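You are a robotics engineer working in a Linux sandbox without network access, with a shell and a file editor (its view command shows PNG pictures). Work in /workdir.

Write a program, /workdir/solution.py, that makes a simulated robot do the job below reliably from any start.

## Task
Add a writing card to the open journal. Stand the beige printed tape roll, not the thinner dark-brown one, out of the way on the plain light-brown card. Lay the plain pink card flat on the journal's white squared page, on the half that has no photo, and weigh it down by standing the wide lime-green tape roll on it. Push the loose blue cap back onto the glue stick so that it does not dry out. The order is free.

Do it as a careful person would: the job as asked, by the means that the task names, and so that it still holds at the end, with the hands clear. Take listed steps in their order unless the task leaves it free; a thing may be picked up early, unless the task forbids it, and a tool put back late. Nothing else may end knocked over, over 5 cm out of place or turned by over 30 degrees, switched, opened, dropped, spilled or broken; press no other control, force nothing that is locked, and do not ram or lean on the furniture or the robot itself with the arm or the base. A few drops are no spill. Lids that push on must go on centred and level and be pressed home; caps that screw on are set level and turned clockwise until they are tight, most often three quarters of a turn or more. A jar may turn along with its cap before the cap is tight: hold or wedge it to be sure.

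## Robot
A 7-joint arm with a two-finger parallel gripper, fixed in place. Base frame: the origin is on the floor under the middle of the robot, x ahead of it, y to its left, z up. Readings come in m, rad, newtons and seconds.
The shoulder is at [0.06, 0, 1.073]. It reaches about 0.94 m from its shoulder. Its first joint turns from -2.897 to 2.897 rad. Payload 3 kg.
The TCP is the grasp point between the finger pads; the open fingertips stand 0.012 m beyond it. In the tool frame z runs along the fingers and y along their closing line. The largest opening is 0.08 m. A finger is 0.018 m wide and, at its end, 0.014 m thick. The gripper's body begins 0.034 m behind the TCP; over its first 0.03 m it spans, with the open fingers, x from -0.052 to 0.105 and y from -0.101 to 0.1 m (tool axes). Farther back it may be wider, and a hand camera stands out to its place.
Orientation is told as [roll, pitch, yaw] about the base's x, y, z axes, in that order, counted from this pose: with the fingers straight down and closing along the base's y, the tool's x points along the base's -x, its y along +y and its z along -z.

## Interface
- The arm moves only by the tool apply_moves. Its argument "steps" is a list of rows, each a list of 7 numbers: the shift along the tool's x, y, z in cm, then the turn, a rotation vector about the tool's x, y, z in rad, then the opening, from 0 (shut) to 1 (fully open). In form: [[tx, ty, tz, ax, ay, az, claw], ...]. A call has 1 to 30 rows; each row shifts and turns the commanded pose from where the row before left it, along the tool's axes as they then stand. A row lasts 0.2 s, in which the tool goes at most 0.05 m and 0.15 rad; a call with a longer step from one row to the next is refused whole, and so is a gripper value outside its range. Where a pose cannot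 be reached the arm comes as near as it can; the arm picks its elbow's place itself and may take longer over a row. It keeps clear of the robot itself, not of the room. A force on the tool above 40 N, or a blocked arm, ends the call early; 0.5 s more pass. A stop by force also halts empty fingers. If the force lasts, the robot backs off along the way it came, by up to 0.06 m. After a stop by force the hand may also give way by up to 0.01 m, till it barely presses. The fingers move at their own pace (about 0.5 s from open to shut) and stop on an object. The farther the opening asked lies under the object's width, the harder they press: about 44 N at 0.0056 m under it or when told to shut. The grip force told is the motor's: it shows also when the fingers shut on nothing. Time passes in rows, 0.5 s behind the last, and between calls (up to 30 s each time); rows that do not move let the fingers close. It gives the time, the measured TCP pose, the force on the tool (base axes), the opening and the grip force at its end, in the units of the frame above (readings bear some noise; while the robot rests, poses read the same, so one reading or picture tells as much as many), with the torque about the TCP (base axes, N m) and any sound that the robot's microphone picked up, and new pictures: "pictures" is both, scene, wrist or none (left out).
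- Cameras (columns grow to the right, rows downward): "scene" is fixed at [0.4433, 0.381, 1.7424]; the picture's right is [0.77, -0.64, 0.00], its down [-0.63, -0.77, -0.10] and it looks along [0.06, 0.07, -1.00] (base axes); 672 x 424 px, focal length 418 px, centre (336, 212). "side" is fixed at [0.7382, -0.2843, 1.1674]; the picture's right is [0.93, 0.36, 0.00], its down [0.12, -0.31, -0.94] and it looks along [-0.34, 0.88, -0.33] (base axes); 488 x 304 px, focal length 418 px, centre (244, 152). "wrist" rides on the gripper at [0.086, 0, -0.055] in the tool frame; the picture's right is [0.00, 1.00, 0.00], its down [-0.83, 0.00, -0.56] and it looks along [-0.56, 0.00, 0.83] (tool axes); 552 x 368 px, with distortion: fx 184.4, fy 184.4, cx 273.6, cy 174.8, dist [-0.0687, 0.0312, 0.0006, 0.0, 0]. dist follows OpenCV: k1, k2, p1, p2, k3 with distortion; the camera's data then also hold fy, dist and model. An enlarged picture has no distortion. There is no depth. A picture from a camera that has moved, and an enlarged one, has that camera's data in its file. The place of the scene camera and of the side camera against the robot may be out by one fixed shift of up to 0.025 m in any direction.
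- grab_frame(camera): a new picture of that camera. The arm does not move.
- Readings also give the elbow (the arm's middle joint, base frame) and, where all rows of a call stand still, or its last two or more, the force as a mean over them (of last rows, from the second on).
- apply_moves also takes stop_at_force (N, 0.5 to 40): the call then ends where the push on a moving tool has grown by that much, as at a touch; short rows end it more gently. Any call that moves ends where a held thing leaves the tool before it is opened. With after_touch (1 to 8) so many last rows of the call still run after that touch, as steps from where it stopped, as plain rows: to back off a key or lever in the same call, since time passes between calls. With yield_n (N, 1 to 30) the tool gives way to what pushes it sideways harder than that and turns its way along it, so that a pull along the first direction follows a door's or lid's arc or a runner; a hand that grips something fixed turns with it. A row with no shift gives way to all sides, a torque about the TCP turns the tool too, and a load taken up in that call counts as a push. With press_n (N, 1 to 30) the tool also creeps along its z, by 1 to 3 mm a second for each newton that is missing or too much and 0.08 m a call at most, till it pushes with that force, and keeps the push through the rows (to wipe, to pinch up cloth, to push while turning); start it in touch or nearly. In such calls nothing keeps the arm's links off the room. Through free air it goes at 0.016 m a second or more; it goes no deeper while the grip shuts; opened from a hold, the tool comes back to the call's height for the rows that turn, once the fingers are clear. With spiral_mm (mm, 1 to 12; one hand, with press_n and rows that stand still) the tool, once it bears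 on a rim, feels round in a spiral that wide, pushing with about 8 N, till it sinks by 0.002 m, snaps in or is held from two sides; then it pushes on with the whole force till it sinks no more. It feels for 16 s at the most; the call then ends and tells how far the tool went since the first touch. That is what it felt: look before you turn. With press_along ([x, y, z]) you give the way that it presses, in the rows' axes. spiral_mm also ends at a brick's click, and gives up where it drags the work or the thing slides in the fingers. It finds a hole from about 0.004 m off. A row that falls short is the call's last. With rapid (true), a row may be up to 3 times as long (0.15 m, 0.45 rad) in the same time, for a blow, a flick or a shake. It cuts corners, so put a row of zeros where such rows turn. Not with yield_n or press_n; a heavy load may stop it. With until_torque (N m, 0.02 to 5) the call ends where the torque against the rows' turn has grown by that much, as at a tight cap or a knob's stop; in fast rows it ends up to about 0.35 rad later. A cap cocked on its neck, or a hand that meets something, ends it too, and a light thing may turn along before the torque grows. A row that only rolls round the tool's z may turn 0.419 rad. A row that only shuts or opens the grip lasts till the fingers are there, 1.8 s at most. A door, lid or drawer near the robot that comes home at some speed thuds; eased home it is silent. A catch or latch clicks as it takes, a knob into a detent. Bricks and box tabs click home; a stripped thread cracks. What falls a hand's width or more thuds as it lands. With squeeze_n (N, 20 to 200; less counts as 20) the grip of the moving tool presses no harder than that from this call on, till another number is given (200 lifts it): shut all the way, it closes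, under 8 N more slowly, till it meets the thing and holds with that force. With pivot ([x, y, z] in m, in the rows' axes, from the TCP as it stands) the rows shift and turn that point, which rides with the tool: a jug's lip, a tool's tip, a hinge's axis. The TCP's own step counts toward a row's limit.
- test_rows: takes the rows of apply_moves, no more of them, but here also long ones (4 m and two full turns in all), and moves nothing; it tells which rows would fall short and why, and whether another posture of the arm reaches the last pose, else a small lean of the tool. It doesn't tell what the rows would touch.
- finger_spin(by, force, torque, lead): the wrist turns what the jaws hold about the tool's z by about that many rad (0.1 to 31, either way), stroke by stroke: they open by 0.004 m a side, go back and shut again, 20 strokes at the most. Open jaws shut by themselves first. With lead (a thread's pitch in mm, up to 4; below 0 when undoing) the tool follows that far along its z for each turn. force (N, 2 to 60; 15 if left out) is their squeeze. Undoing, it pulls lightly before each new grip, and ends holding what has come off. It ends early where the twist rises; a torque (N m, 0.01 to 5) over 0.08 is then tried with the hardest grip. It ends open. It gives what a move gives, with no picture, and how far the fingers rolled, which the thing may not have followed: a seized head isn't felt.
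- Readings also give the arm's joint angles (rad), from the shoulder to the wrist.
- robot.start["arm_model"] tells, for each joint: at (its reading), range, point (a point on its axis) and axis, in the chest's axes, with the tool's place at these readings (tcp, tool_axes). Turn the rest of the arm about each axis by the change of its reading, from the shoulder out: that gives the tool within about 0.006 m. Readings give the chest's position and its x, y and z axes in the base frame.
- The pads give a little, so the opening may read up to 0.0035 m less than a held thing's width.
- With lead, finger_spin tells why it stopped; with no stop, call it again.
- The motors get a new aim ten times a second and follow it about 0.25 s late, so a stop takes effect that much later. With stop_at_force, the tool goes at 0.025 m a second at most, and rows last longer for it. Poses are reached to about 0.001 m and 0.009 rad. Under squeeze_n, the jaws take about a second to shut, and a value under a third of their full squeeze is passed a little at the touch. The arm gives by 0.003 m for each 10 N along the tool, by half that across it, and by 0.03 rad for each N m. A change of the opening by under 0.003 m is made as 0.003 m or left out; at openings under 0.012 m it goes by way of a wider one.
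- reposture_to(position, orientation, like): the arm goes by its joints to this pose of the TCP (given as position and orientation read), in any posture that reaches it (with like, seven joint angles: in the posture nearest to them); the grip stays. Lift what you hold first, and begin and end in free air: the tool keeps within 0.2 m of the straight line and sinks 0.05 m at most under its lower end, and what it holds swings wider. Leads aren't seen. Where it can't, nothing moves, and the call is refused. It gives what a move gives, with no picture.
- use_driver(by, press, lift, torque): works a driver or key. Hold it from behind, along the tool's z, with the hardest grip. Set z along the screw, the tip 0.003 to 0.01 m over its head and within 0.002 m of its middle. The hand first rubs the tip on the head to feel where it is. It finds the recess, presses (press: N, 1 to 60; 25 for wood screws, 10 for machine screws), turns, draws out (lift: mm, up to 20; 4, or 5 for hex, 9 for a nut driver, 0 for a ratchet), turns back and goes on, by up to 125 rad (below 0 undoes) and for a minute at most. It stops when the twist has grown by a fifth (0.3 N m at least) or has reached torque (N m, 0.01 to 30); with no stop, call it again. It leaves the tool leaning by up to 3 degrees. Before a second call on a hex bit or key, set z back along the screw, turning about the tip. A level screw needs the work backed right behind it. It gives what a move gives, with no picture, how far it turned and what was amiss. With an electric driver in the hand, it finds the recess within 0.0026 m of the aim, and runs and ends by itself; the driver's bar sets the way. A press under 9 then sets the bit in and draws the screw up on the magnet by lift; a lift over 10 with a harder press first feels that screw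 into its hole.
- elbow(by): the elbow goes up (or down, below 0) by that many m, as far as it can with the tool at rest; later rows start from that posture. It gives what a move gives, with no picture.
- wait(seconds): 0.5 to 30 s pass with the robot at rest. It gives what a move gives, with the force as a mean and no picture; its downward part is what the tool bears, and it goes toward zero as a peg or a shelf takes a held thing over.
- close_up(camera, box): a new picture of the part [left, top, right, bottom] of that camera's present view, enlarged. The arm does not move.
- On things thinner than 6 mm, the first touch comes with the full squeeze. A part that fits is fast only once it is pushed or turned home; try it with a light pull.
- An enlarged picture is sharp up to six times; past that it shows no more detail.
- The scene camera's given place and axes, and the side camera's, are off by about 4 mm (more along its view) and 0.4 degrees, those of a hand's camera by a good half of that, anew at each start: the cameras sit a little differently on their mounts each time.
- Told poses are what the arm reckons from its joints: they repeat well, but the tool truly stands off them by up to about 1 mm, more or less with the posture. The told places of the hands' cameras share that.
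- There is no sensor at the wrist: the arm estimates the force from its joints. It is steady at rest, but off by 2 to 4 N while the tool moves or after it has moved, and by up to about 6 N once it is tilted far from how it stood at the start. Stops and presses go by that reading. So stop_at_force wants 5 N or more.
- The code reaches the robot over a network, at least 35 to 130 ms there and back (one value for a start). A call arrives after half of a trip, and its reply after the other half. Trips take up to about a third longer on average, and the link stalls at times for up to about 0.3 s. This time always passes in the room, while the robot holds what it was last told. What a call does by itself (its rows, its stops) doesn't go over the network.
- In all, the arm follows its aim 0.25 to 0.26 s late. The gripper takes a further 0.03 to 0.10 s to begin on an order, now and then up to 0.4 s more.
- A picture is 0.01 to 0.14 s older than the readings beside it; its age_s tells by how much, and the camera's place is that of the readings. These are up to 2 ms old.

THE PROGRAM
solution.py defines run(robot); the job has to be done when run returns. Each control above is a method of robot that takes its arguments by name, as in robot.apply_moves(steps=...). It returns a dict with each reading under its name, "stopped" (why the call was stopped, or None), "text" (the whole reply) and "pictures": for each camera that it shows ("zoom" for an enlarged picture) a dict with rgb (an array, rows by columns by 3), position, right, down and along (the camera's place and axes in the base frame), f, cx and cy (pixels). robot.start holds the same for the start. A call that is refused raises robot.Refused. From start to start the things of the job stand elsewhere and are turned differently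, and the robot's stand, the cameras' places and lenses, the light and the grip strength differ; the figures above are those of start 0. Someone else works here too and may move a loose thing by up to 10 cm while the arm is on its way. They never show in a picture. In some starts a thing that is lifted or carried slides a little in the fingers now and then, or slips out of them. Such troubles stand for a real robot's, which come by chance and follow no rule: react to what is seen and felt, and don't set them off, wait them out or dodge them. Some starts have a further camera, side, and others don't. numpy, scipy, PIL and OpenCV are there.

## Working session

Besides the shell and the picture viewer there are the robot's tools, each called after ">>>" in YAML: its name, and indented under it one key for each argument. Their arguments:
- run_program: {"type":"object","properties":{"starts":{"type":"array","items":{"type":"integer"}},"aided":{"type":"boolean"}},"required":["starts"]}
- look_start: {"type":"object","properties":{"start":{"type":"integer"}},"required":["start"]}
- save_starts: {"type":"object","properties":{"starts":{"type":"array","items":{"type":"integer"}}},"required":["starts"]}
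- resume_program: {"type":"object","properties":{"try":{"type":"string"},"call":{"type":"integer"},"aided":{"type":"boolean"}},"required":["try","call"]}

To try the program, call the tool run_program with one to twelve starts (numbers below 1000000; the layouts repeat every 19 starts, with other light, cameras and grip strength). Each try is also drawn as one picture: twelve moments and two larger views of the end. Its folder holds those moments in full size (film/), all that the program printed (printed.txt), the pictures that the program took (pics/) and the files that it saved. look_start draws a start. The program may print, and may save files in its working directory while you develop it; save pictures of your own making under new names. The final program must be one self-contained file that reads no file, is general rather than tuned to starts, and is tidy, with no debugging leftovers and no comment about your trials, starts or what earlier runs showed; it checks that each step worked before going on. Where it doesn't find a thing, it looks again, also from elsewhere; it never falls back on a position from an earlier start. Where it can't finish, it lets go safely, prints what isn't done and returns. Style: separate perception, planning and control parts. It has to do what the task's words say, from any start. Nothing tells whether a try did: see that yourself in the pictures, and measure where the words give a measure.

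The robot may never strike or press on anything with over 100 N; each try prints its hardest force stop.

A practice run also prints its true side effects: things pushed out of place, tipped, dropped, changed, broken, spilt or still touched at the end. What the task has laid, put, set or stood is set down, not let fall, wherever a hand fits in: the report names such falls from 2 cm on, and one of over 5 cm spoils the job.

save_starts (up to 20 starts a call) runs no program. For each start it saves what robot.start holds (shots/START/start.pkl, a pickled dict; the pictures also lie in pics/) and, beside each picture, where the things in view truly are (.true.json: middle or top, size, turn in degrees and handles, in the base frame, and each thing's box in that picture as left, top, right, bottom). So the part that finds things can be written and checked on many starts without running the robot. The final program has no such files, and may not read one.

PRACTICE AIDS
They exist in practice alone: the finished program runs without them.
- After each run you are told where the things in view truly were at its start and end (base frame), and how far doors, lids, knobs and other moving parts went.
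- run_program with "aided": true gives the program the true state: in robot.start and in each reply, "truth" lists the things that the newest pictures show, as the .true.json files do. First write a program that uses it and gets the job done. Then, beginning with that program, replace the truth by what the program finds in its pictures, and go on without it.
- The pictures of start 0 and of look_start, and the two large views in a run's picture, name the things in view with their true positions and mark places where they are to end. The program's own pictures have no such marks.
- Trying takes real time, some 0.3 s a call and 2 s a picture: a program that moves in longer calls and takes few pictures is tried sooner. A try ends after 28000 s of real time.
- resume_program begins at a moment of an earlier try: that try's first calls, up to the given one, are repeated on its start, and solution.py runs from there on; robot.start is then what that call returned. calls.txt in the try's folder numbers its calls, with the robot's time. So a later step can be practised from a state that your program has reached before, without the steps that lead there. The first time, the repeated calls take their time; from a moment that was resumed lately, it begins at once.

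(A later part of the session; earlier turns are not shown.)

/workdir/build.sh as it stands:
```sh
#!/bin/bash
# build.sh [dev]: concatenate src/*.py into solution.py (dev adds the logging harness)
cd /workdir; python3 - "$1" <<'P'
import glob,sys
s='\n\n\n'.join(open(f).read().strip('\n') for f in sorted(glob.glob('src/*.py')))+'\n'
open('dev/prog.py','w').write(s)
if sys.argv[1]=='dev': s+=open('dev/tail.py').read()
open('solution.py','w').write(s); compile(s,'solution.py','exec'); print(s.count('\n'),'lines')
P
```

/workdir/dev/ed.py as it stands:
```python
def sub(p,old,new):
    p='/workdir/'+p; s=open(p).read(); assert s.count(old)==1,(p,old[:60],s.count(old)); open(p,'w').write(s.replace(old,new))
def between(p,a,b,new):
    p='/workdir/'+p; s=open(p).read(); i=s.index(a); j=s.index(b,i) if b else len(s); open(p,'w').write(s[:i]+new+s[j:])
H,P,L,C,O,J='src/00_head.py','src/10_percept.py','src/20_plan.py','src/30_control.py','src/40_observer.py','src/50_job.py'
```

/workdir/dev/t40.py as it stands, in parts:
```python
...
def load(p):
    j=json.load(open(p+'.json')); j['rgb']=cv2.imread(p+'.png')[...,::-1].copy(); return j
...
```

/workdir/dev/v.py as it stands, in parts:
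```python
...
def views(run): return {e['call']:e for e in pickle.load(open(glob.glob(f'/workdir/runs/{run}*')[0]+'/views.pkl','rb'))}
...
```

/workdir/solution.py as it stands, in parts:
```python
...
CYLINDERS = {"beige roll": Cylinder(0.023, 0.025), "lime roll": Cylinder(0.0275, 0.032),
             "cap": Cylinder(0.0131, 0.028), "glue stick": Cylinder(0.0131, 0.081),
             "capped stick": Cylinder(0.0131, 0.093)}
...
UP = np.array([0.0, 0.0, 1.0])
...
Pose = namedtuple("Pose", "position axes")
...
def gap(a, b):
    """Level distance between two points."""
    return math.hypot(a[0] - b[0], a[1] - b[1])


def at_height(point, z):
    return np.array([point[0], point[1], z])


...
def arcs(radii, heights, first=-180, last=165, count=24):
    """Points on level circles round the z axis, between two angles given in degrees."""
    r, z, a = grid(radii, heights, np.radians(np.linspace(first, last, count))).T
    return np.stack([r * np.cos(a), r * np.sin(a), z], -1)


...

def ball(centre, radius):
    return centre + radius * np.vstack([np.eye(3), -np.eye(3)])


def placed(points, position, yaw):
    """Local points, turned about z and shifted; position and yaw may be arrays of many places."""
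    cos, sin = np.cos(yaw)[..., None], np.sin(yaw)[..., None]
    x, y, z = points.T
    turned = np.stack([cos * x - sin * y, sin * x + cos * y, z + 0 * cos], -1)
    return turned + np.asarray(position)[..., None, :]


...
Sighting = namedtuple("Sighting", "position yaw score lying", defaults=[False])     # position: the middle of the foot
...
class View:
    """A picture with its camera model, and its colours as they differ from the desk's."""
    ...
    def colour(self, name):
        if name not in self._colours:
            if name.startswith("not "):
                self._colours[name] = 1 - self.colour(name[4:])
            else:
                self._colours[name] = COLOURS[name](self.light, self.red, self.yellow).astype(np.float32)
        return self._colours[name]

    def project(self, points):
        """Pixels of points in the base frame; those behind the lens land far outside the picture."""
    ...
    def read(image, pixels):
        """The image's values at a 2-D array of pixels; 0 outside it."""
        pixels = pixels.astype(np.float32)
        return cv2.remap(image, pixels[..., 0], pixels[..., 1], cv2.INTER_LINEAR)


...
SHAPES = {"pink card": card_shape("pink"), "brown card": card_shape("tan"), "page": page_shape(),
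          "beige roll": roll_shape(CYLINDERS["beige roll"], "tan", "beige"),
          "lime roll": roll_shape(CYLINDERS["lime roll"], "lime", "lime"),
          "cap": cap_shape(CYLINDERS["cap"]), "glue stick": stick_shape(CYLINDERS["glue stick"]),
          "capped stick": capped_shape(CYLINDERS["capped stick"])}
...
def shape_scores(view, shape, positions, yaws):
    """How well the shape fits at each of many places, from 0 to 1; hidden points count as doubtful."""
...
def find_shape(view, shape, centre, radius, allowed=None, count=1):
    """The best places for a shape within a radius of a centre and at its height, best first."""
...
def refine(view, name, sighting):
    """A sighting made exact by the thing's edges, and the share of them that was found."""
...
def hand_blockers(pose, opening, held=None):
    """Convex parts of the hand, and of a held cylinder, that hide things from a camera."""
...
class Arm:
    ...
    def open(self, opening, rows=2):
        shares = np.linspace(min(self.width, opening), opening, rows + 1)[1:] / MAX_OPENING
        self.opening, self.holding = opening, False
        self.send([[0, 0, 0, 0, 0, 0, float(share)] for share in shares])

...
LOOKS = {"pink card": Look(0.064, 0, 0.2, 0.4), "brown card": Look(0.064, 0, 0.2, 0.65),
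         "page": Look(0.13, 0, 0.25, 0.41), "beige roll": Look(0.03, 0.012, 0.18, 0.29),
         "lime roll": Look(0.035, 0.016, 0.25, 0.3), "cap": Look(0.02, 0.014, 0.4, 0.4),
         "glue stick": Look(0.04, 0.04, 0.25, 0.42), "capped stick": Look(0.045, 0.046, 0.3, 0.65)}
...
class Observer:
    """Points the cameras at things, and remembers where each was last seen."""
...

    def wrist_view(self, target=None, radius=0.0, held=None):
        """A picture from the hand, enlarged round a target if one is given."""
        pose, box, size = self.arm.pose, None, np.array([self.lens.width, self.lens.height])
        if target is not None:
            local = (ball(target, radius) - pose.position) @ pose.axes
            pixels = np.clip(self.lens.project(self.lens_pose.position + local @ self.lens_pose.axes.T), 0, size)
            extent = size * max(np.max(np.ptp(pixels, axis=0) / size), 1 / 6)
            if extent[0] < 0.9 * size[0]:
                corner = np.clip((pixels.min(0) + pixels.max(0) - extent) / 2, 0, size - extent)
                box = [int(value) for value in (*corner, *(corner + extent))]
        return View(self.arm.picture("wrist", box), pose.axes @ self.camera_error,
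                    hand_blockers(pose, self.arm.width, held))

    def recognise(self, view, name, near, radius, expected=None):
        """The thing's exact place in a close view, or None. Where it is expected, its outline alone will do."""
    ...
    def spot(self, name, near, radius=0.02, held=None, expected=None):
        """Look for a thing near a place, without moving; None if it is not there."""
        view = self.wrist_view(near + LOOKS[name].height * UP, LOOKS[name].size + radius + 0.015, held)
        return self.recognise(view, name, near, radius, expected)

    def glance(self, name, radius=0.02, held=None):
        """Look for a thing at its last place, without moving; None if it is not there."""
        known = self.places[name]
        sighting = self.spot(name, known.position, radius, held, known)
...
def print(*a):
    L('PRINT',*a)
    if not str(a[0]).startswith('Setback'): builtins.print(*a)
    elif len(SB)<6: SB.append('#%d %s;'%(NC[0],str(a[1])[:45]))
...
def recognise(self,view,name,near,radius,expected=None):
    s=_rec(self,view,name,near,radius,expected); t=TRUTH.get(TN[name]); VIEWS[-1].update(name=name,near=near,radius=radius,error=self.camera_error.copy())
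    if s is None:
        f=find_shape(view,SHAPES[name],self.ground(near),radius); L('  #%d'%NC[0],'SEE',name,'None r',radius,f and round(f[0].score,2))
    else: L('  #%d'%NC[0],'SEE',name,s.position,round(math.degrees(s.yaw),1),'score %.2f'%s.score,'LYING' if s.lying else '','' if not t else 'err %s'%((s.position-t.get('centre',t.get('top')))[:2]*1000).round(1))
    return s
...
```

>>> run_program:
  starts: [1055,1051,1039,427]
  aided: true

```text
start 1055: the program ran to its end; ended at 392 s after 295 calls; force stops 0; side effects: none; picture: runs/074_start1055/film.png
truly, at the start (base frame, m): vintage label tape roll middle [0.48, 0.678, 0.767], turned -7.0 degrees; kraft journalling card middle [0.286, 0.458, 0.75], turned 129.0 degrees; pink journalling card middle [0.415, 0.345, 0.75], turned -33.0 degrees; squared page lower half top [0.471, 0.699, 0.754], turned 2.0 degrees; wide lime tape roll middle [0.209, 0.731, 0.766], turned 157.0 degrees; glue stick middle [0.579, 0.323, 0.79], turned -175.0 degrees; pen cap middle [0.16, 0.549, 0.756], turned 2.0 degrees; black journal pen middle [0.106, 0.547, 0.755], turned 2.0 degrees; glue cap middle [0.66, 0.49, 0.764], turned 0.0 degrees; meadow sticker photo middle [0.077, 0.616, 0.751], turned 0.0 degrees
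truly, at the end (base frame, m): vintage label tape roll middle [0.287, 0.456, 0.763], turned -1.0 degrees; kraft journalling card middle [0.286, 0.458, 0.75], turned 129.0 degrees; pink journalling card middle [0.468, 0.7, 0.755], turned 0.0 degrees; squared page lower half top [0.471, 0.7, 0.754], turned 2.0 degrees; wide lime tape roll middle [0.469, 0.699, 0.771], turned 137.0 degrees; glue stick middle [0.578, 0.323, 0.79], turned -175.0 degrees; glue cap middle [0.578, 0.323, 0.829], turned -8.0 degrees; bead page marker middle [0.521, 0.642, 0.755], turned to 0.4 degrees (shut -100.0, open 100.0); bead page marker middle [0.537, 0.644, 0.755], turned to 0.4 degrees (shut -100.0, open 100.0); small kraft tape roll middle [0.723, 0.66, 0.756], turned -78.0 degrees; double-sided tape roll middle [0.838, 0.588, 0.754], turned -93.0 degrees
truly, parts that move: squared page turns from 0 (shut) to 180 (open) degrees: 180 at the start, 180 to 180 on the way, 180 at the end; journal front cover turns from 0 (shut) to 180 (open) degrees: 180 at the start, 180 to 180 on the way, 180 at the end; checked page turns from 0 (shut) to 180 (open) degrees: -0 at the start, -0.1 to -0 on the way, -0.1 at the end; tea-stained page turns from 0 (shut) to 180 (open) degrees: -0 at the start, -0 to -0 on the way, -0 at the end; blue page turns from 0 (shut) to 180 (open) degrees: -0 at the start, -0 to -0 on the way, -0 at the end; bead page marker turns from -100 (shut) to 100 (open) degrees: 0.4 at the start, 0.4 to 0.4 on the way, 0.4 at the end; bead page marker turns from -100 (shut) to 100 (open) degrees: 0.4 at the start, -0.2 to 0.4 on the way, 0.4 at the end; wallet flap turns from 179 (shut) to 0 (open) degrees: -0 at the start, -0 to -0 on the way, -0 at the end
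All done.
card [0. 2.] -1 lime [-0.3 -1.3] beige [-1.8 -1. ] | #164 the robot refused reposture_to: it found no w; #224 it slipped out of the fingers;

start 1051: the program ran to its end; ended at 327 s after 239 calls; force stops 0; side effects: none; picture: runs/074_start1051/film.png
truly, at the start (base frame, m): vintage label tape roll middle [0.671, -0.399, 0.767], turned -7.0 degrees; kraft journalling card middle [0.431, -0.242, 0.75], turned 106.0 degrees; pink journalling card middle [0.32, -0.307, 0.75], turned 177.0 degrees; squared page lower half top [0.649, -0.421, 0.754], turned -88.0 degrees; wide lime tape roll middle [0.681, -0.159, 0.766], turned 67.0 degrees; glue stick middle [0.296, -0.636, 0.79], turned -10.0 degrees; pen cap middle [0.499, -0.11, 0.756], turned -88.0 degrees; black journal pen middle [0.497, -0.056, 0.755], turned -88.0 degrees; bead page marker middle [0.592, -0.471, 0.755], turned to 0.4 degrees (shut -100.0, open 100.0)
truly, at the end (base frame, m): vintage label tape roll middle [0.432, -0.241, 0.763], turned -7.0 degrees; kraft journalling card middle [0.431, -0.242, 0.75], turned 106.0 degrees; pink journalling card middle [0.65, -0.42, 0.755], turned 90.0 degrees; squared page lower half top [0.649, -0.421, 0.754], turned -88.0 degrees; wide lime tape roll middle [0.649, -0.42, 0.771], turned 45.0 degrees; glue stick middle [0.296, -0.637, 0.79], turned -10.0 degrees; glue cap middle [0.296, -0.637, 0.829], turned -88.0 degrees; double-sided tape roll middle [0.538, -0.788, 0.754], turned 177.0 degrees; bead page marker middle [0.593, -0.488, 0.755], turned to 0.4 degrees (shut -100.0, open 100.0); bead page marker middle [0.592, -0.471, 0.755], turned to 0.4 degrees (shut -100.0, open 100.0); small kraft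 tape roll middle [0.61, -0.673, 0.756], turned -168.0 degrees; playground photo middle [0.611, -0.758, 0.751], its own corners [[0.549, -0.731, 0.751], [0.563, -0.806, 0.751], [0.673, -0.785, 0.751], [0.659, -0.71, 0.751]], 100% lying open; botanical book page middle [0.608, -0.778, 0.75], its own corners [[0.52, -0.74, 0.75], [0.555, -0.858, 0.75], [0.697, -0.816, 0.75], [0.662, -0.698, 0.75]], 100% lying open; black tape roll middle [0.669, -0.667, 0.756], turned 145.0 degrees; navy tape roll middle [0.665, -0.744, 0.757], turned -74.0 degrees
truly, parts that move: bead page marker turns from -100 (shut) to 100 (open) degrees: 0.4 at the start, 0.4 to 0.4 on the way, 0.4 at the end; bead page marker turns from -100 (shut) to 100 (open) degrees: 0.4 at the start, 0.4 to 0.4 on the way, 0.4 at the end; bead page marker turns from -100 (shut) to 100 (open) degrees: 0.4 at the start, 0.4 to 0.4 on the way, 0.4 at the end; squared page turns from 0 (shut) to 180 (open) degrees: 180 at the start, 180 to 180 on the way, 180 at the end; journal front cover turns from 0 (shut) to 180 (open) degrees: 180 at the start, 180 to 180 on the way, 180 at the end; checked page turns from 0 (shut) to 180 (open) degrees: -0 at the start, -0 to -0 on the way, -0 at the end; tea-stained page turns from 0 (shut) to 180 (open) degrees: -0 at the start, -0 to -0 on the way, -0 at the end; blue page turns from 0 (shut) to 180 (open) degrees: -0 at the start, -0 to -0 on the way, -0 at the end
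All done.
card [ 1. -0.] -2 lime [-0.7  0.3] beige [1. 1.] |

start 1039: the program ran to its end; ended at 422 s after 339 calls; force stops 0; side effects: none; picture: runs/074_start1039/film.png
truly, at the start (base frame, m): vintage label tape roll middle [0.689, -0.349, 0.767], turned 79.0 degrees; kraft journalling card middle [0.44, -0.197, 0.75], turned 116.0 degrees; pink journalling card middle [0.314, -0.337, 0.75], turned 58.0 degrees; squared page lower half top [0.699, -0.371, 0.754], turned -88.0 degrees; wide lime tape roll middle [0.731, -0.109, 0.766], turned 67.0 degrees; glue stick middle [0.404, -0.423, 0.79], turned 107.0 degrees
truly, at the end (base frame, m): vintage label tape roll middle [0.44, -0.198, 0.763], turned 80.0 degrees; kraft journalling card middle [0.44, -0.197, 0.75], turned 116.0 degrees; pink journalling card middle [0.7, -0.37, 0.755], turned 90.0 degrees; squared page lower half top [0.699, -0.371, 0.754], turned -88.0 degrees; wide lime tape roll middle [0.696, -0.369, 0.771], turned 130.0 degrees; glue stick middle [0.404, -0.422, 0.79], turned 108.0 degrees; glue cap middle [0.404, -0.422, 0.829], turned -89.0 degrees; bead page marker middle [0.642, -0.421, 0.755], turned to 0.4 degrees (shut -100.0, open 100.0); bead page marker middle [0.643, -0.438, 0.755], turned to 0.4 degrees (shut -100.0, open 100.0); pen cap middle [0.549, -0.06, 0.756], turned -88.0 degrees; small kraft tape roll middle [0.66, -0.623, 0.756], turned -168.0 degrees; squared page middle [0.755, -0.371, 0.754], turned to 180.0 degrees (shut 0.0, open 180.0); journal front cover middle [0.755, -0.37, 0.752], turned to 180.0 degrees (shut 0.0, open 180.0); checked page middle [0.758, -0.468, 0.757], turned to -0.1 degrees (shut 0.0, open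 180.0); tea-stained page middle [0.758, -0.47, 0.756], turned to -0.0 degrees (shut 0.0, open 180.0); blue page middle [0.758, -0.472, 0.755], turned to -0.0 degrees (shut 0.0, open 180.0)
truly, parts that move: bead page marker turns from -100 (shut) to 100 (open) degrees: 0.4 at the start, 0.4 to 0.4 on the way, 0.4 at the end; bead page marker turns from -100 (shut) to 100 (open) degrees: 0.4 at the start, 0.4 to 0.4 on the way, 0.4 at the end; squared page turns from 0 (shut) to 180 (open) degrees: 180 at the start, 180 to 180 on the way, 180 at the end; journal front cover turns from 0 (shut) to 180 (open) degrees: 180 at the start, 180 to 180 on the way, 180 at the end; checked page turns from 0 (shut) to 180 (open) degrees: -0 at the start, -0.1 to -0 on the way, -0.1 at the end; tea-stained page turns from 0 (shut) to 180 (open) degrees: -0 at the start, -0 to -0 on the way, -0 at the end; bead page marker turns from -100 (shut) to 100 (open) degrees: 0.4 at the start, 0.4 to 0.4 on the way, 0.4 at the end; blue page turns from 0 (shut) to 180 (open) degrees: -0 at the start, -0 to -0 on the way, -0 at the end
WRONG page (array([ 0.6271, -0.3733,  0.75  ]), np.float64(0.4430111451907114))
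All done.
card [0.2 1.4] -2 lime [-3.4  1.5] beige [-0.4 -0.2] | #260 it slipped out of the fingers; #285 the lime roll has moved;

start 427: the program ran to its end; ended at 439 s after 292 calls; force stops 0; side effects: none; picture: runs/074_start427/film.png
truly, at the start (base frame, m): vintage label tape roll middle [0.598, 0.552, 0.767], turned 152.0 degrees; kraft journalling card middle [0.228, 0.457, 0.75], turned -107.0 degrees; pink journalling card middle [0.327, 0.315, 0.75], turned 86.0 degrees; squared page lower half top [0.58, 0.55, 0.754], turned -43.0 degrees; wide lime tape roll middle [0.417, 0.758, 0.766], turned 112.0 degrees; glue stick middle [0.637, -0.063, 0.79], turned -111.0 degrees; glue cap middle [0.566, 0.269, 0.764], turned -45.0 degrees; small kraft tape roll middle [0.731, 0.344, 0.756], turned -123.0 degrees
truly, at the end (base frame, m): vintage label tape roll middle [0.227, 0.458, 0.763], turned 176.0 degrees; kraft journalling card middle [0.228, 0.458, 0.75], turned -107.0 degrees; pink journalling card middle [0.581, 0.551, 0.755], turned 135.0 degrees; squared page lower half top [0.58, 0.551, 0.754], turned -43.0 degrees; wide lime tape roll middle [0.585, 0.557, 0.771], turned 94.0 degrees; glue stick middle [0.638, -0.063, 0.79], turned -111.0 degrees; glue cap middle [0.638, -0.063, 0.829], turned -80.0 degrees; double-sided tape roll middle [0.761, 0.212, 0.754], turned -138.0 degrees; botanical book page middle [0.804, 0.269, 0.75], its own corners [[0.714, 0.233, 0.75], [0.822, 0.175, 0.75], [0.893, 0.305, 0.75], [0.785, 0.363, 0.75]], 100% lying open; playground photo middle [0.791, 0.285, 0.751], its own corners [[0.728, 0.261, 0.751], [0.791, 0.218, 0.751], [0.854, 0.31, 0.751], [0.791, 0.353, 0.751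]], 100% lying open; poem page middle [0.878, 0.233, 0.751], its own corners [[0.762, 0.275, 0.751], [0.814, 0.128, 0.75], [0.991, 0.192, 0.763], [0.942, 0.338, 0.75]], 100% lying open; small kraft tape roll middle [0.731, 0.344, 0.756], turned -123.0 degrees
truly, parts that move: squared page turns from 0 (shut) to 180 (open) degrees: 180 at the start, 180 to 180 on the way, 180 at the end; journal front cover turns from 0 (shut) to 180 (open) degrees: 180 at the start, 180 to 180 on the way, 180 at the end; checked page turns from 0 (shut) to 180 (open) degrees: -0 at the start, -0 to -0 on the way, -0 at the end; tea-stained page turns from 0 (shut) to 180 (open) degrees: -0 at the start, -0 to -0 on the way, -0 at the end; blue page turns from 0 (shut) to 180 (open) degrees: -0 at the start, -0 to -0 on the way, -0 at the end; bead page marker turns from -100 (shut) to 100 (open) degrees: 0.4 at the start, 0.4 to 0.4 on the way, 0.4 at the end; bead page marker turns from -100 (shut) to 100 (open) degrees: 0.4 at the start, 0.4 to 0.4 on the way, 0.4 at the end; wallet flap turns from 179 (shut) to 0 (open) degrees: -0 at the start, -0 to -0 on the way, -0 at the end
All done.
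card [ 0.7 -0.2] -2 lime [7.9 1. ] beige [-0.3  1.2] |
```

```bash
cd /workdir && grep -n "page" runs/074_start1039/log.txt | cut -c1-150 | head -30; python3 - <<'E'
import pickle,numpy as np,cv2
from solution import View,Pose,hand_blockers,SHAPES,find_shape,refine,at_height,shape_yaws,placed
V=pickle.load(open('runs/074_start1039/views.pkl','rb')); ims=[]
for v in V:
    if v.get('name')=='page' and v['call']<100:
        pose=Pose(*v['pose']); view=View(v['pic'],pose.axes@v['error'],hand_blockers(pose,v['width']))
        im=v['pic']['rgb'][...,::-1].copy()
        for r in find_shape(view,SHAPES['page'],at_height(v['near'],0.75),v['radius']):
            s,sh=refine(view,'page',r); print(v['call'],v['near'].round(3),v['radius'],r.position.round(3),round(r.yaw,2),round(r.score,2),'->',s.position.round(3),round(sh,2))
            if r.score>0.3:
                for (c,pts,pw),col in zip(SHAPES['page'].parts,[(0,0,255),(255,0,0),(255,0,0),(0,255,0),(0,255,255),(255,0,255)]):
                    for u in view.project(placed(pts,r.position[None],np.array([r.yaw]))[0]): cv2.circle(im,tuple(int(x) for x in u),2,col,-1)
                cv2.putText(im,str(v['call']),(5,25),0,0.8,(0,255,255),2); ims.append(cv2.resize(im,(420,280)))
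cv2.imwrite('dev/neg.png',np.hstack(ims[:3]))
E
grep -n -A32 "^take lime" runs/074_start427/log.txt | grep -v "apply" | cut -c1-150
```

```text
27:locate page
28:FALSEGUESS page [0.689  0.0206 0.7552]
30:  #27 SEE page [0.7123 0.0232 0.7552] 181.8 score 0.29  err [ 13.3 394.2]
31:  #28 SEE page [0.712  0.0229 0.7552] 181.8 score 0.30  err [ 13.  393.9]
33:  #30 SEE page [ 0.6985 -0.3719  0.7552] 2.1 score 0.53  err [-0.5 -0.9]
143:locate page
145:  #126 SEE page [ 0.6987 -0.3711  0.75  ] 2.0 score 0.65  err [-0.3 -0.1]
196:  #165 SEE page [ 0.6994 -0.3723  0.75  ] 1.9 score 0.65  err [ 0.4 -1.3]
206:slide_card page
214:  #176 SEE page [ 0.6989 -0.3714  0.75  ] 2.1 score 0.58  err [-0.1 -0.4]
304:  #237 SEE page [ 0.6798 -0.3717  0.75  ] 2.2 score 0.37  err [-19.2  -0.7]
315:  #245 SEE page [ 0.6795 -0.3718  0.75  ] 2.4 score 0.37  err [-19.5  -0.8]
316:locate page
318:  #247 SEE page [ 0.6494 -0.3804  0.75  ] 5.8 score 0.41  err [-49.6  -9.4]
320:  #249 SEE page [ 0.6271 -0.3733  0.75  ] 2.4 score 0.44  err [-71.9  -2.3]
347:locate page
349:  #266 SEE page [ 0.6793 -0.3724  0.75  ] 2.2 score 0.26  err [-19.7  -1.4]
350:  #267 SEE page [ 0.7005 -0.3721  0.75  ] 1.9 score 0.33  err [ 1.5 -1.1]
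352:  #269 SEE page [ 0.699  -0.3718  0.75  ] 2.2 score 0.53  err [ 0.  -0.8]
377:  #290 SEE page [ 0.699  -0.3715  0.75  ] 2.1 score 0.52  err [-0.  -0.5]
385:  #296 SEE page [ 0.6989 -0.3714  0.75  ] 2.0 score 0.52  err [-0.1 -0.4]
441:  #333 SEE page [ 0.6988 -0.3715  0.75  ] 2.1 score 0.52  err [-0.2 -0.5]
27 [0.689 0.021 0.755] 0.035 [0.709 0.02  0.75 ] 3.11 0.3 -> [0.714 0.025 0.75 ] 0.6
28 [0.689 0.021 0.755] 0.13 [0.721 0.023 0.75 ] 3.15 0.31 -> [0.713 0.025 0.75 ] 0.6
30 [ 0.707 -0.374  0.755] 0.035 [ 0.7   -0.372  0.75 ] 0.04 0.51 -> [ 0.702 -0.372  0.75 ] 0.83
277:take lime roll
280-  #233 SEE lime roll [0.4173 0.7581 0.75  ] 58.5 score 0.68  err [0.3 0.1]
282-  #235 SEE lime roll [0.4167 0.7582 0.75  ] 58.9 score 0.80  err [-0.3  0.2]
285-carry lime roll
286-   TRUE wide lime [0.415, 0.758, 0.817] 112.0 0
288-   TRUE wide lime [0.552, 0.529, 0.815] 93.0 0
290-  #240 SEE pink card [0.5859 0.5555 0.754 ] 45.2 score 0.38  err [4.9 4.5]
291-set_down lime roll
292-carry lime roll
294-   TRUE wide lime [0.585, 0.556, 0.816] 93.0 0
297-   TRUE wide lime [0.585, 0.556, 0.789] 93.0 0
299-   TRUE wide lime [0.585, 0.556, 0.775] 93.0 0
301-   TRUE wide lime [0.584, 0.555, 0.771] 93.0 0
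306-locate lime roll
309-  #252 SEE lime roll [0.5849 0.557  0.754 ] -134.3 score 0.87  err [-0.1  0. ]
```

View /workdir/dev/neg.png

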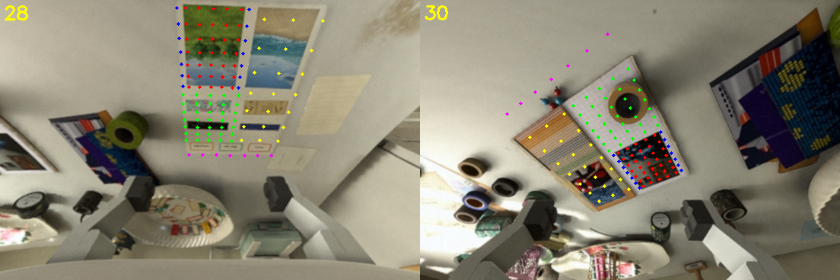

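```bash
cd /workdir && sed -n 283,356p runs/074_start1039/log.txt | grep -v "apply" | cut -c1-130; python3 - <<'E'
import pickle,numpy as np,cv2
from solution import View,Pose,hand_blockers,SHAPES,find_shape,refine,at_height,shape_yaws,placed,shape_scores
V=pickle.load(open('runs/074_start1039/views.pkl','rb')); ims=[]
for v in V:
    if v.get('name')=='page' and v['call'] in (237,247,249):
        pose=Pose(*v['pose']); view=View(v['pic'],pose.axes@v['error'],hand_blockers(pose,v['width']))
        im=v['pic']['rgb'][...,::-1].copy()
        T=np.array([[0.699,-0.3715,0.75]]); print('true score',shape_scores(view,SHAPES['page'],T,np.array([0.036])),[ (c,round(float(view.read(view.colour(c),view.project(placed(p,T,np.array([0.036])))).mean()),2)) for c,p,_ in SHAPES['page'].parts])
        for r in find_shape(view,SHAPES['page'],at_height(v['near'],0.75),v['radius']):
            s,sh=refine(view,'page',r); print(v['call'],v['near'].round(3),v['radius'],r.position.round(3),round(r.yaw,2),round(r.score,2),'->',s.position.round(3),round(sh,2))
            for (c,pts,pw),col in zip(SHAPES['page'].parts,[(0,0,255),(255,0,0),(255,0,0),(0,255,0),(0,255,255),(255,0,255)]):
                for u in view.project(placed(pts,r.position[None],np.array([r.yaw]))[0]): cv2.circle(im,tuple(int(x) for x in u),2,col,-1)
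            cv2.putText(im,str(v['call']),(5,25),0,0.8,(0,255,255),2); ims.append(cv2.resize(im,(450,300)))
cv2.imwrite('dev/neg.png',np.hstack(ims[:3]))
E
```

```text
  held cap [ 2.0773 -1.0705 -1.0148] share 0.90 ('err', array([-0.8227, -0.8877, -1.4148]), 1)
  #221 SEE glue stick [ 0.4033 -0.4234  0.75  ] 130.5 score 0.85  err [-0.7 -0.4]
  -> [ 0.4029 -0.4211  0.8357]
   TRUE glue cap [0.405, -0.424, 0.83] -89.0 1
locate capped stick
  #231 SEE capped stick [ 0.4038 -0.4226  0.75  ] 130.2 score 0.98  err [-0.2 -0.6]
locate beige roll
  #233 SEE beige roll [ 0.4389 -0.1978  0.75  ] 153.7 score 0.57  err [-1.1  0.2]
  #234 SEE brown card [ 0.4393 -0.1977  0.75  ] 26.3 score 1.00  err [-0.7 -0.7]
locate pink card
  #236 SEE pink card [ 0.6991 -0.3701  0.754 ] 0.3 score 0.66  err [-0.9 -0.1]
  #237 SEE page [ 0.6798 -0.3717  0.75  ] 2.2 score 0.37  err [-19.2  -0.7]
locate lime roll
  #239 SEE lime roll [ 0.6994 -0.3718  0.754 ] 151.3 score 0.91  err [0.4 0.2]
  #240 SEE pink card [ 0.6991 -0.37    0.754 ] 0.5 score 0.59  err [-0.9 -0. ]
locate capped stick
  #242 SEE capped stick [ 0.4033 -0.4229  0.75  ] 129.5 score 0.98  err [-0.7 -0.9]
locate pink card
  #244 SEE pink card [ 0.6994 -0.3699  0.754 ] 0.4 score 0.65  err [-0.6  0.1]
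  #245 SEE page [ 0.6795 -0.3718  0.75  ] 2.4 score 0.37  err [-19.5  -0.8]
locate page
  #247 SEE page [ 0.6494 -0.3804  0.75  ] 5.8 score 0.41  err [-49.6  -9.4]
  #249 SEE page [ 0.6271 -0.3733  0.75  ] 2.4 score 0.44  err [-71.9  -2.3]
locate lime roll
  #251 SEE lime roll [ 0.699  -0.3719  0.754 ] 149.9 score 0.89  err [0.  0.1]
plan_move lime roll
  -> [array([ 0.74, -0.53,  0.78,  0.  ,  0.  , -0.  ]), array([ 0.68, -0.16,  0.77,  0.  ,  0.  , -0.  ])]
take lime roll
  #254 SEE lime roll [ 0.6991 -0.3719  0.754 ] 150.6 score 0.92  err [0.1 0.1]
  #256 SEE lime roll [ 0.6993 -0.3716  0.754 ] 150.8 score 0.88  err [0.3 0.4]
set_down lime roll
carry lime roll
   TRUE wide lime [0.699, -0.371, 0.797] 46.0 0
   TRUE wide lime [0.713, -0.308, 0.769] 50.0 6
PRINT Setback: it slipped out of the fingers
recover
locate pink card
  #264 SEE pink card [ 0.699  -0.3702  0.754 ] 180.3 score 0.96  err [-1.  -0.2]
locate page
  #266 SEE page [ 0.6793 -0.3724  0.75  ] 2.2 score 0.26  err [-19.7  -1.4]
  #267 SEE page [ 0.7005 -0.3721  0.75  ] 1.9 score 0.33  err [ 1.5 -1.1]
  #269 SEE page [ 0.699  -0.3718  0.75  ] 2.2 score 0.53  err [ 0.  -0.8]
locate lime roll
  #271 SEE lime roll None r 0.035 0.0
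  #272 SEE lime roll [ 0.712  -0.3059  0.754 ] -170.9 score 0.76  err [-1.   2.1]
true score [0.3716] [('dark', 0.73), ('paper', 1.0), ('paper', 1.0), ('paper or pink', 0.59), ('bright', 0.52), ('desk', 1.0)]
237 [ 0.699 -0.371  0.75 ] 0.02 [ 0.683 -0.377  0.75 ] 0.1 0.37 -> [ 0.68  -0.372  0.75 ] 0.61
true score [0.3417] [('dark', 0.75), ('paper', 1.0), ('paper', 1.0), ('paper or pink', 0.53), ('bright', 0.5), ('desk', 1.0)]
247 [ 0.679 -0.372  0.75 ] 0.035 [ 0.652 -0.38   0.75 ] 0.1 0.41 -> [ 0.649 -0.38   0.75 ] 0.32
true score [0.2971] [('dark', 0.78), ('paper', 1.0), ('paper', 1.0), ('paper or pink', 0.53), ('bright', 0.52), ('desk', 1.0)]
249 [ 0.649 -0.38   0.75 ] 0.035 [ 0.629 -0.375  0.75 ] 0.05 0.44 -> [ 0.623 -0.375  0.75 ] 0.32
```

View /workdir/dev/neg.png

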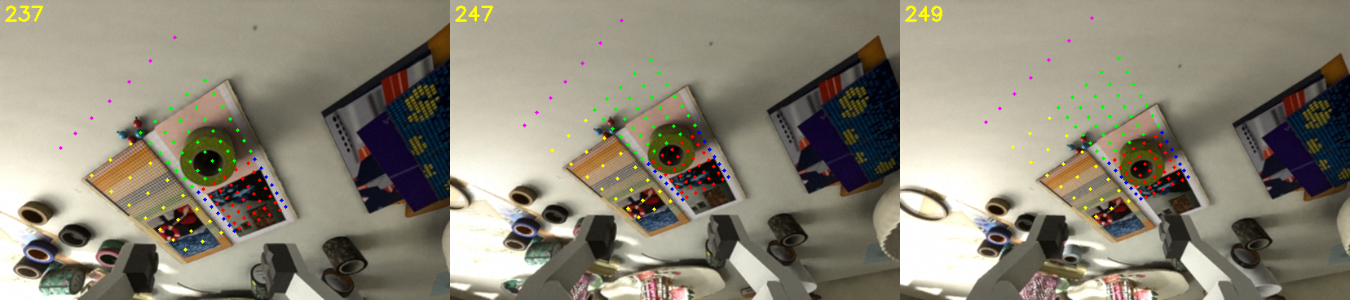

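```bash
cd /workdir && python3 - <<'E'
import sys; sys.path.insert(0,'dev')
from ed import *
sub(O,'''    def wrist_view(self, target=None, radius=0.0, held=None):''','''    def wrist_view(self, target=None, radius=0.0, held=None, blockers=()):''')
sub(O,'''                    hand_blockers(pose, self.arm.width, held))''','''                    [*hand_blockers(pose, self.arm.width, held), *blockers])''')
sub(O,'''        """Look for a thing near a place, without moving; None if it is not there."""
        view = self.wrist_view(near + LOOKS[name].height * UP, LOOKS[name].size + radius + 0.015, held)
''','''        """Look for a thing near a place, without moving; None if it is not there.

        The lime roll is left out of views of the page, where it could pass for a part of the dark photo."""
        lime = self.places.get("lime roll") if name == "page" else None
        view = self.wrist_view(near + LOOKS[name].height * UP, LOOKS[name].size + radius + 0.015, held,
                               [lime.position + hull(CYLINDERS["lime roll"], 0.004)] if lime else [])
''')
sub(H,'''def ball(centre, radius):''','''def hull(cylinder, margin):
    return arcs([cylinder.radius + margin], [0, cylinder.height + margin])


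def ball(centre, radius):''')
E
./build.sh; cat > dev/t46.py <<'E'
import sys,glob,pickle,numpy as np,types
sys.path.insert(0,'/workdir')
import cv2; cv2.setNumThreads(1)
from solution import *
from multiprocessing import Pool
def one(f):
    out=[]
    try: V=pickle.load(open(f,'rb'))
    except Exception: return out
    for v in V:
        if v.get('name')!='page' or 'error' not in v: continue
        T=v['truth']; pg=T.get('squared page lower half'); li=T.get('wide lime tape roll')
        if not pg or not li: continue
        c=at_height(pg['top'],0.75); l=np.array(li['centre'])-0.016*UP
        if gap(c,l)>0.04: continue
        pose=Pose(*v['pose']); row=[f,v['call']]
        eye=Observer.__new__(Observer); eye.desk=0.75; eye.places={}; eye.edge_doubt=0; eye.on_desk=lambda p,doubt:np.ones(len(p),bool)
        for mask in (0,1):
            view=View(v['pic'],pose.axes@v['error'],hand_blockers(pose,v['width'])+([l+hull(CYLINDERS['lime roll'],0.004)] if mask else []))
            y=find_shape(view,SHAPES['page'],c,0.002); 
            yaw=np.radians(pg['yaw']+90)
            yaw=max((yaw+k*np.pi/2 for k in range(4)),key=lambda a:shape_scores(view,SHAPES['page'],c[None],np.array([a]))[0])
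            for exp,r in ((Sighting(c+[0.0007,-0.0007,0],yaw,0.5),0.02),(None,0.035),(None,0.13)):
                s=eye.recognise(view,'page',c,r,exp); row+= [gap(s.position,c) if s else 1, s.score if s else 0]
        out.append(row)
    return out
if __name__=='__main__':
    with Pool(2) as p: R=sum(p.map(one,sorted(glob.glob('runs/*/views.pkl')),1),[])
    A=np.array([r[2:] for r in R]); print(len(A))
    for i,n in enumerate(['expected','0.035','0.13','M expected','M 0.035','M 0.13']):
        e=A[:,2*i]; print(n,'>4mm',(e>0.004).sum(),'>10mm',(e>0.01).sum(),'none',(e==1).sum(),'med',np.median(e).round(4),'score',np.percentile(A[:,2*i+1],[0,5,50]).round(2))
    print([(r[0][5:-10],r[1],np.round(r[8:],3)) for r in R if max(r[8],r[10],r[12])>0.004][:8])
E
time python3 dev/t46.py
```

```text
1955 lines
90
expected >4mm 0 >10mm 0 none 0 med 0.001 score [0.34 0.38 0.5 ]
0.035 >4mm 2 >10mm 2 none 0 med 0.0011 score [0.37 0.38 0.41]
0.13 >4mm 21 >10mm 21 none 0 med 0.0015 score [0.37 0.38 0.41]
M expected >4mm 5 >10mm 0 none 0 med 0.0019 score [0.32 0.39 0.5 ]
M 0.035 >4mm 5 >10mm 0 none 0 med 0.002 score [0.31 0.37 0.41]
M 0.13 >4mm 6 >10mm 1 none 0 med 0.002 score [0.28 0.37 0.41]
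[('026_start202', 195, array([0.005, 0.5  , 0.005, 0.326, 0.005, 0.36 ])), ('027_start209', 168, array([0.004, 0.5  , 0.004, 0.367, 0.004, 0.364])), ('027_start215', 191, array([0.001, 0.391, 0.001, 0.378, 0.024, 0.278])), ('038_start304', 190, array([0.005, 0.5  , 0.005, 0.428, 0.005, 0.414])), ('066_start1026', 225, array([0.004, 0.5  , 0.004, 0.396, 0.004, 0.39 ])), ('068_start427', 309, array([0.004, 0.5  , 0.004, 0.381, 0.004, 0.379]))]
real	0m26.457s
user	0m42.983s
sys	0m5.458s
```

```bash
cd /workdir; cat build.sh; wc -l src/*.py solution.py; grep -n "card_is_laid" -A25 src/*.py | head -120
```

```text
#!/bin/bash
# build.sh [dev]: concatenate src/*.py into solution.py (dev adds the logging harness)
cd /workdir; python3 - "$1" <<'P'
import glob,sys
s='\n\n\n'.join(open(f).read().strip('\n') for f in sorted(glob.glob('src/*.py')))+'\n'
open('dev/prog.py','w').write(s)
if sys.argv[1]=='dev': s+=open('dev/tail.py').read()
open('solution.py','w').write(s); compile(s,'solution.py','exec'); print(s.count('\n'),'lines')
P
   128 src/00_head.py
   497 src/10_percept.py
   412 src/20_plan.py
   154 src/30_control.py
   252 src/40_observer.py
   504 src/50_job.py
  1955 solution.py
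  3902 total
src/50_job.py:33:        card = Goal("lay the pink card on the free half of the page", self.card_is_laid, self.lay_card, None)
src/50_job.py-34-        lime = Goal("stand the lime tape roll on the pink card",
src/50_job.py-35-                    lambda: self.stands_on_card("lime roll", "pink card"),
src/50_job.py-36-                    lambda: self.stand_on_card("lime roll", "pink card"), card)
src/50_job.py-37-        cap = Goal("push the cap onto the glue stick", self.stick_is_capped, self.cap_stick, None)
src/50_job.py-38-        stick = Goal("put the glue stick back in its place", self.stick_is_home,
src/50_job.py-39-                     lambda: self.shift_stick(self.stick_home), None)
src/50_job.py-40-        self.prepare()
src/50_job.py-41-        undone = self.work([beige, card, lime, cap, stick])
src/50_job.py-42-        for words in undone:
src/50_job.py-43-            print("Not done:", words)
src/50_job.py-44-        if not undone:
src/50_job.py-45-            print("All done.")
src/50_job.py-46-
src/50_job.py-47-    def work(self, goals):
src/50_job.py-48-        """Go through the goals, then again through those that do not hold; returns, in words, what is left."""
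src/50_job.py-49-        undone = goals
src/50_job.py-50-        for _ in range(3):
src/50_job.py-51-            failed = []
src/50_job.py-52-            try:
src/50_job.py-53-                for goal in undone:
src/50_job.py-54-                    if goal.needs in failed or not self.attempt(lambda: self.achieve(goal)):
src/50_job.py-55-                        failed.append(goal)
src/50_job.py-56-            except Clinging:
src/50_job.py-57-                return [goal.words for goal in failed] + ["leave the glue stick in its place, with the hand clear"]
src/50_job.py-58-            undone = [goal for goal in goals if not self.attempt(goal.is_done, 2)]
--
src/50_job.py:239:    def card_is_laid(self):
src/50_job.py-240-        card = self.eye.locate("pink card")
src/50_job.py-241-        page = self.eye.places.get("page")
src/50_job.py-242-        if page and gap(card.position, page.position) < 0.05:
src/50_job.py-243-            page = self.eye.glance("page") or page
src/50_job.py-244-        return page is not None and lies_at(card, card_place(page), 0.01)
src/50_job.py-245-
src/50_job.py-246-    def lay_card(self):
src/50_job.py-247-        page = self.eye.locate("page")
src/50_job.py-248-        beige, lime = (self.eye.places.get(name) for name in ("beige roll", "lime roll"))
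src/50_job.py-249-        if beige and gap(beige.position, page.position) < 0.09:
src/50_job.py-250-            raise Setback("the beige roll is still on the page")
src/50_job.py-251-        if self.lime_home is not None and lime and gap(lime.position, page.position) < 0.09:
src/50_job.py-252-            self.eye.locate("lime roll")
src/50_job.py-253-            take, put = self.plan_move("lime roll", self.lime_home)
src/50_job.py-254-            self.take("lime roll", take)
src/50_job.py-255-            self.set_down("lime roll", put)
src/50_job.py-256-        if gap(self.eye.places["pink card"].position, page.position) > 0.05:
src/50_job.py-257-            self.put_card_down(*self.pinch_card(self.bring_card_to_edge()))
src/50_job.py-258-        goal = card_place(self.eye.places["page"])
src/50_job.py-259-        self.slide_card([goal], lambda card: lies_at(card, goal, 0.008) or gap(card.position, goal.position) > 0.06,
src/50_job.py-260-                        "page")
src/50_job.py-261-
src/50_job.py-262-    def slide_card(self, goals, outcome, *under):
src/50_job.py-263-        """Slide the card towards one of the goals, stroke by stroke, till outcome(card) has something to return."""
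src/50_job.py-264-        edge = self.eye.edge
```

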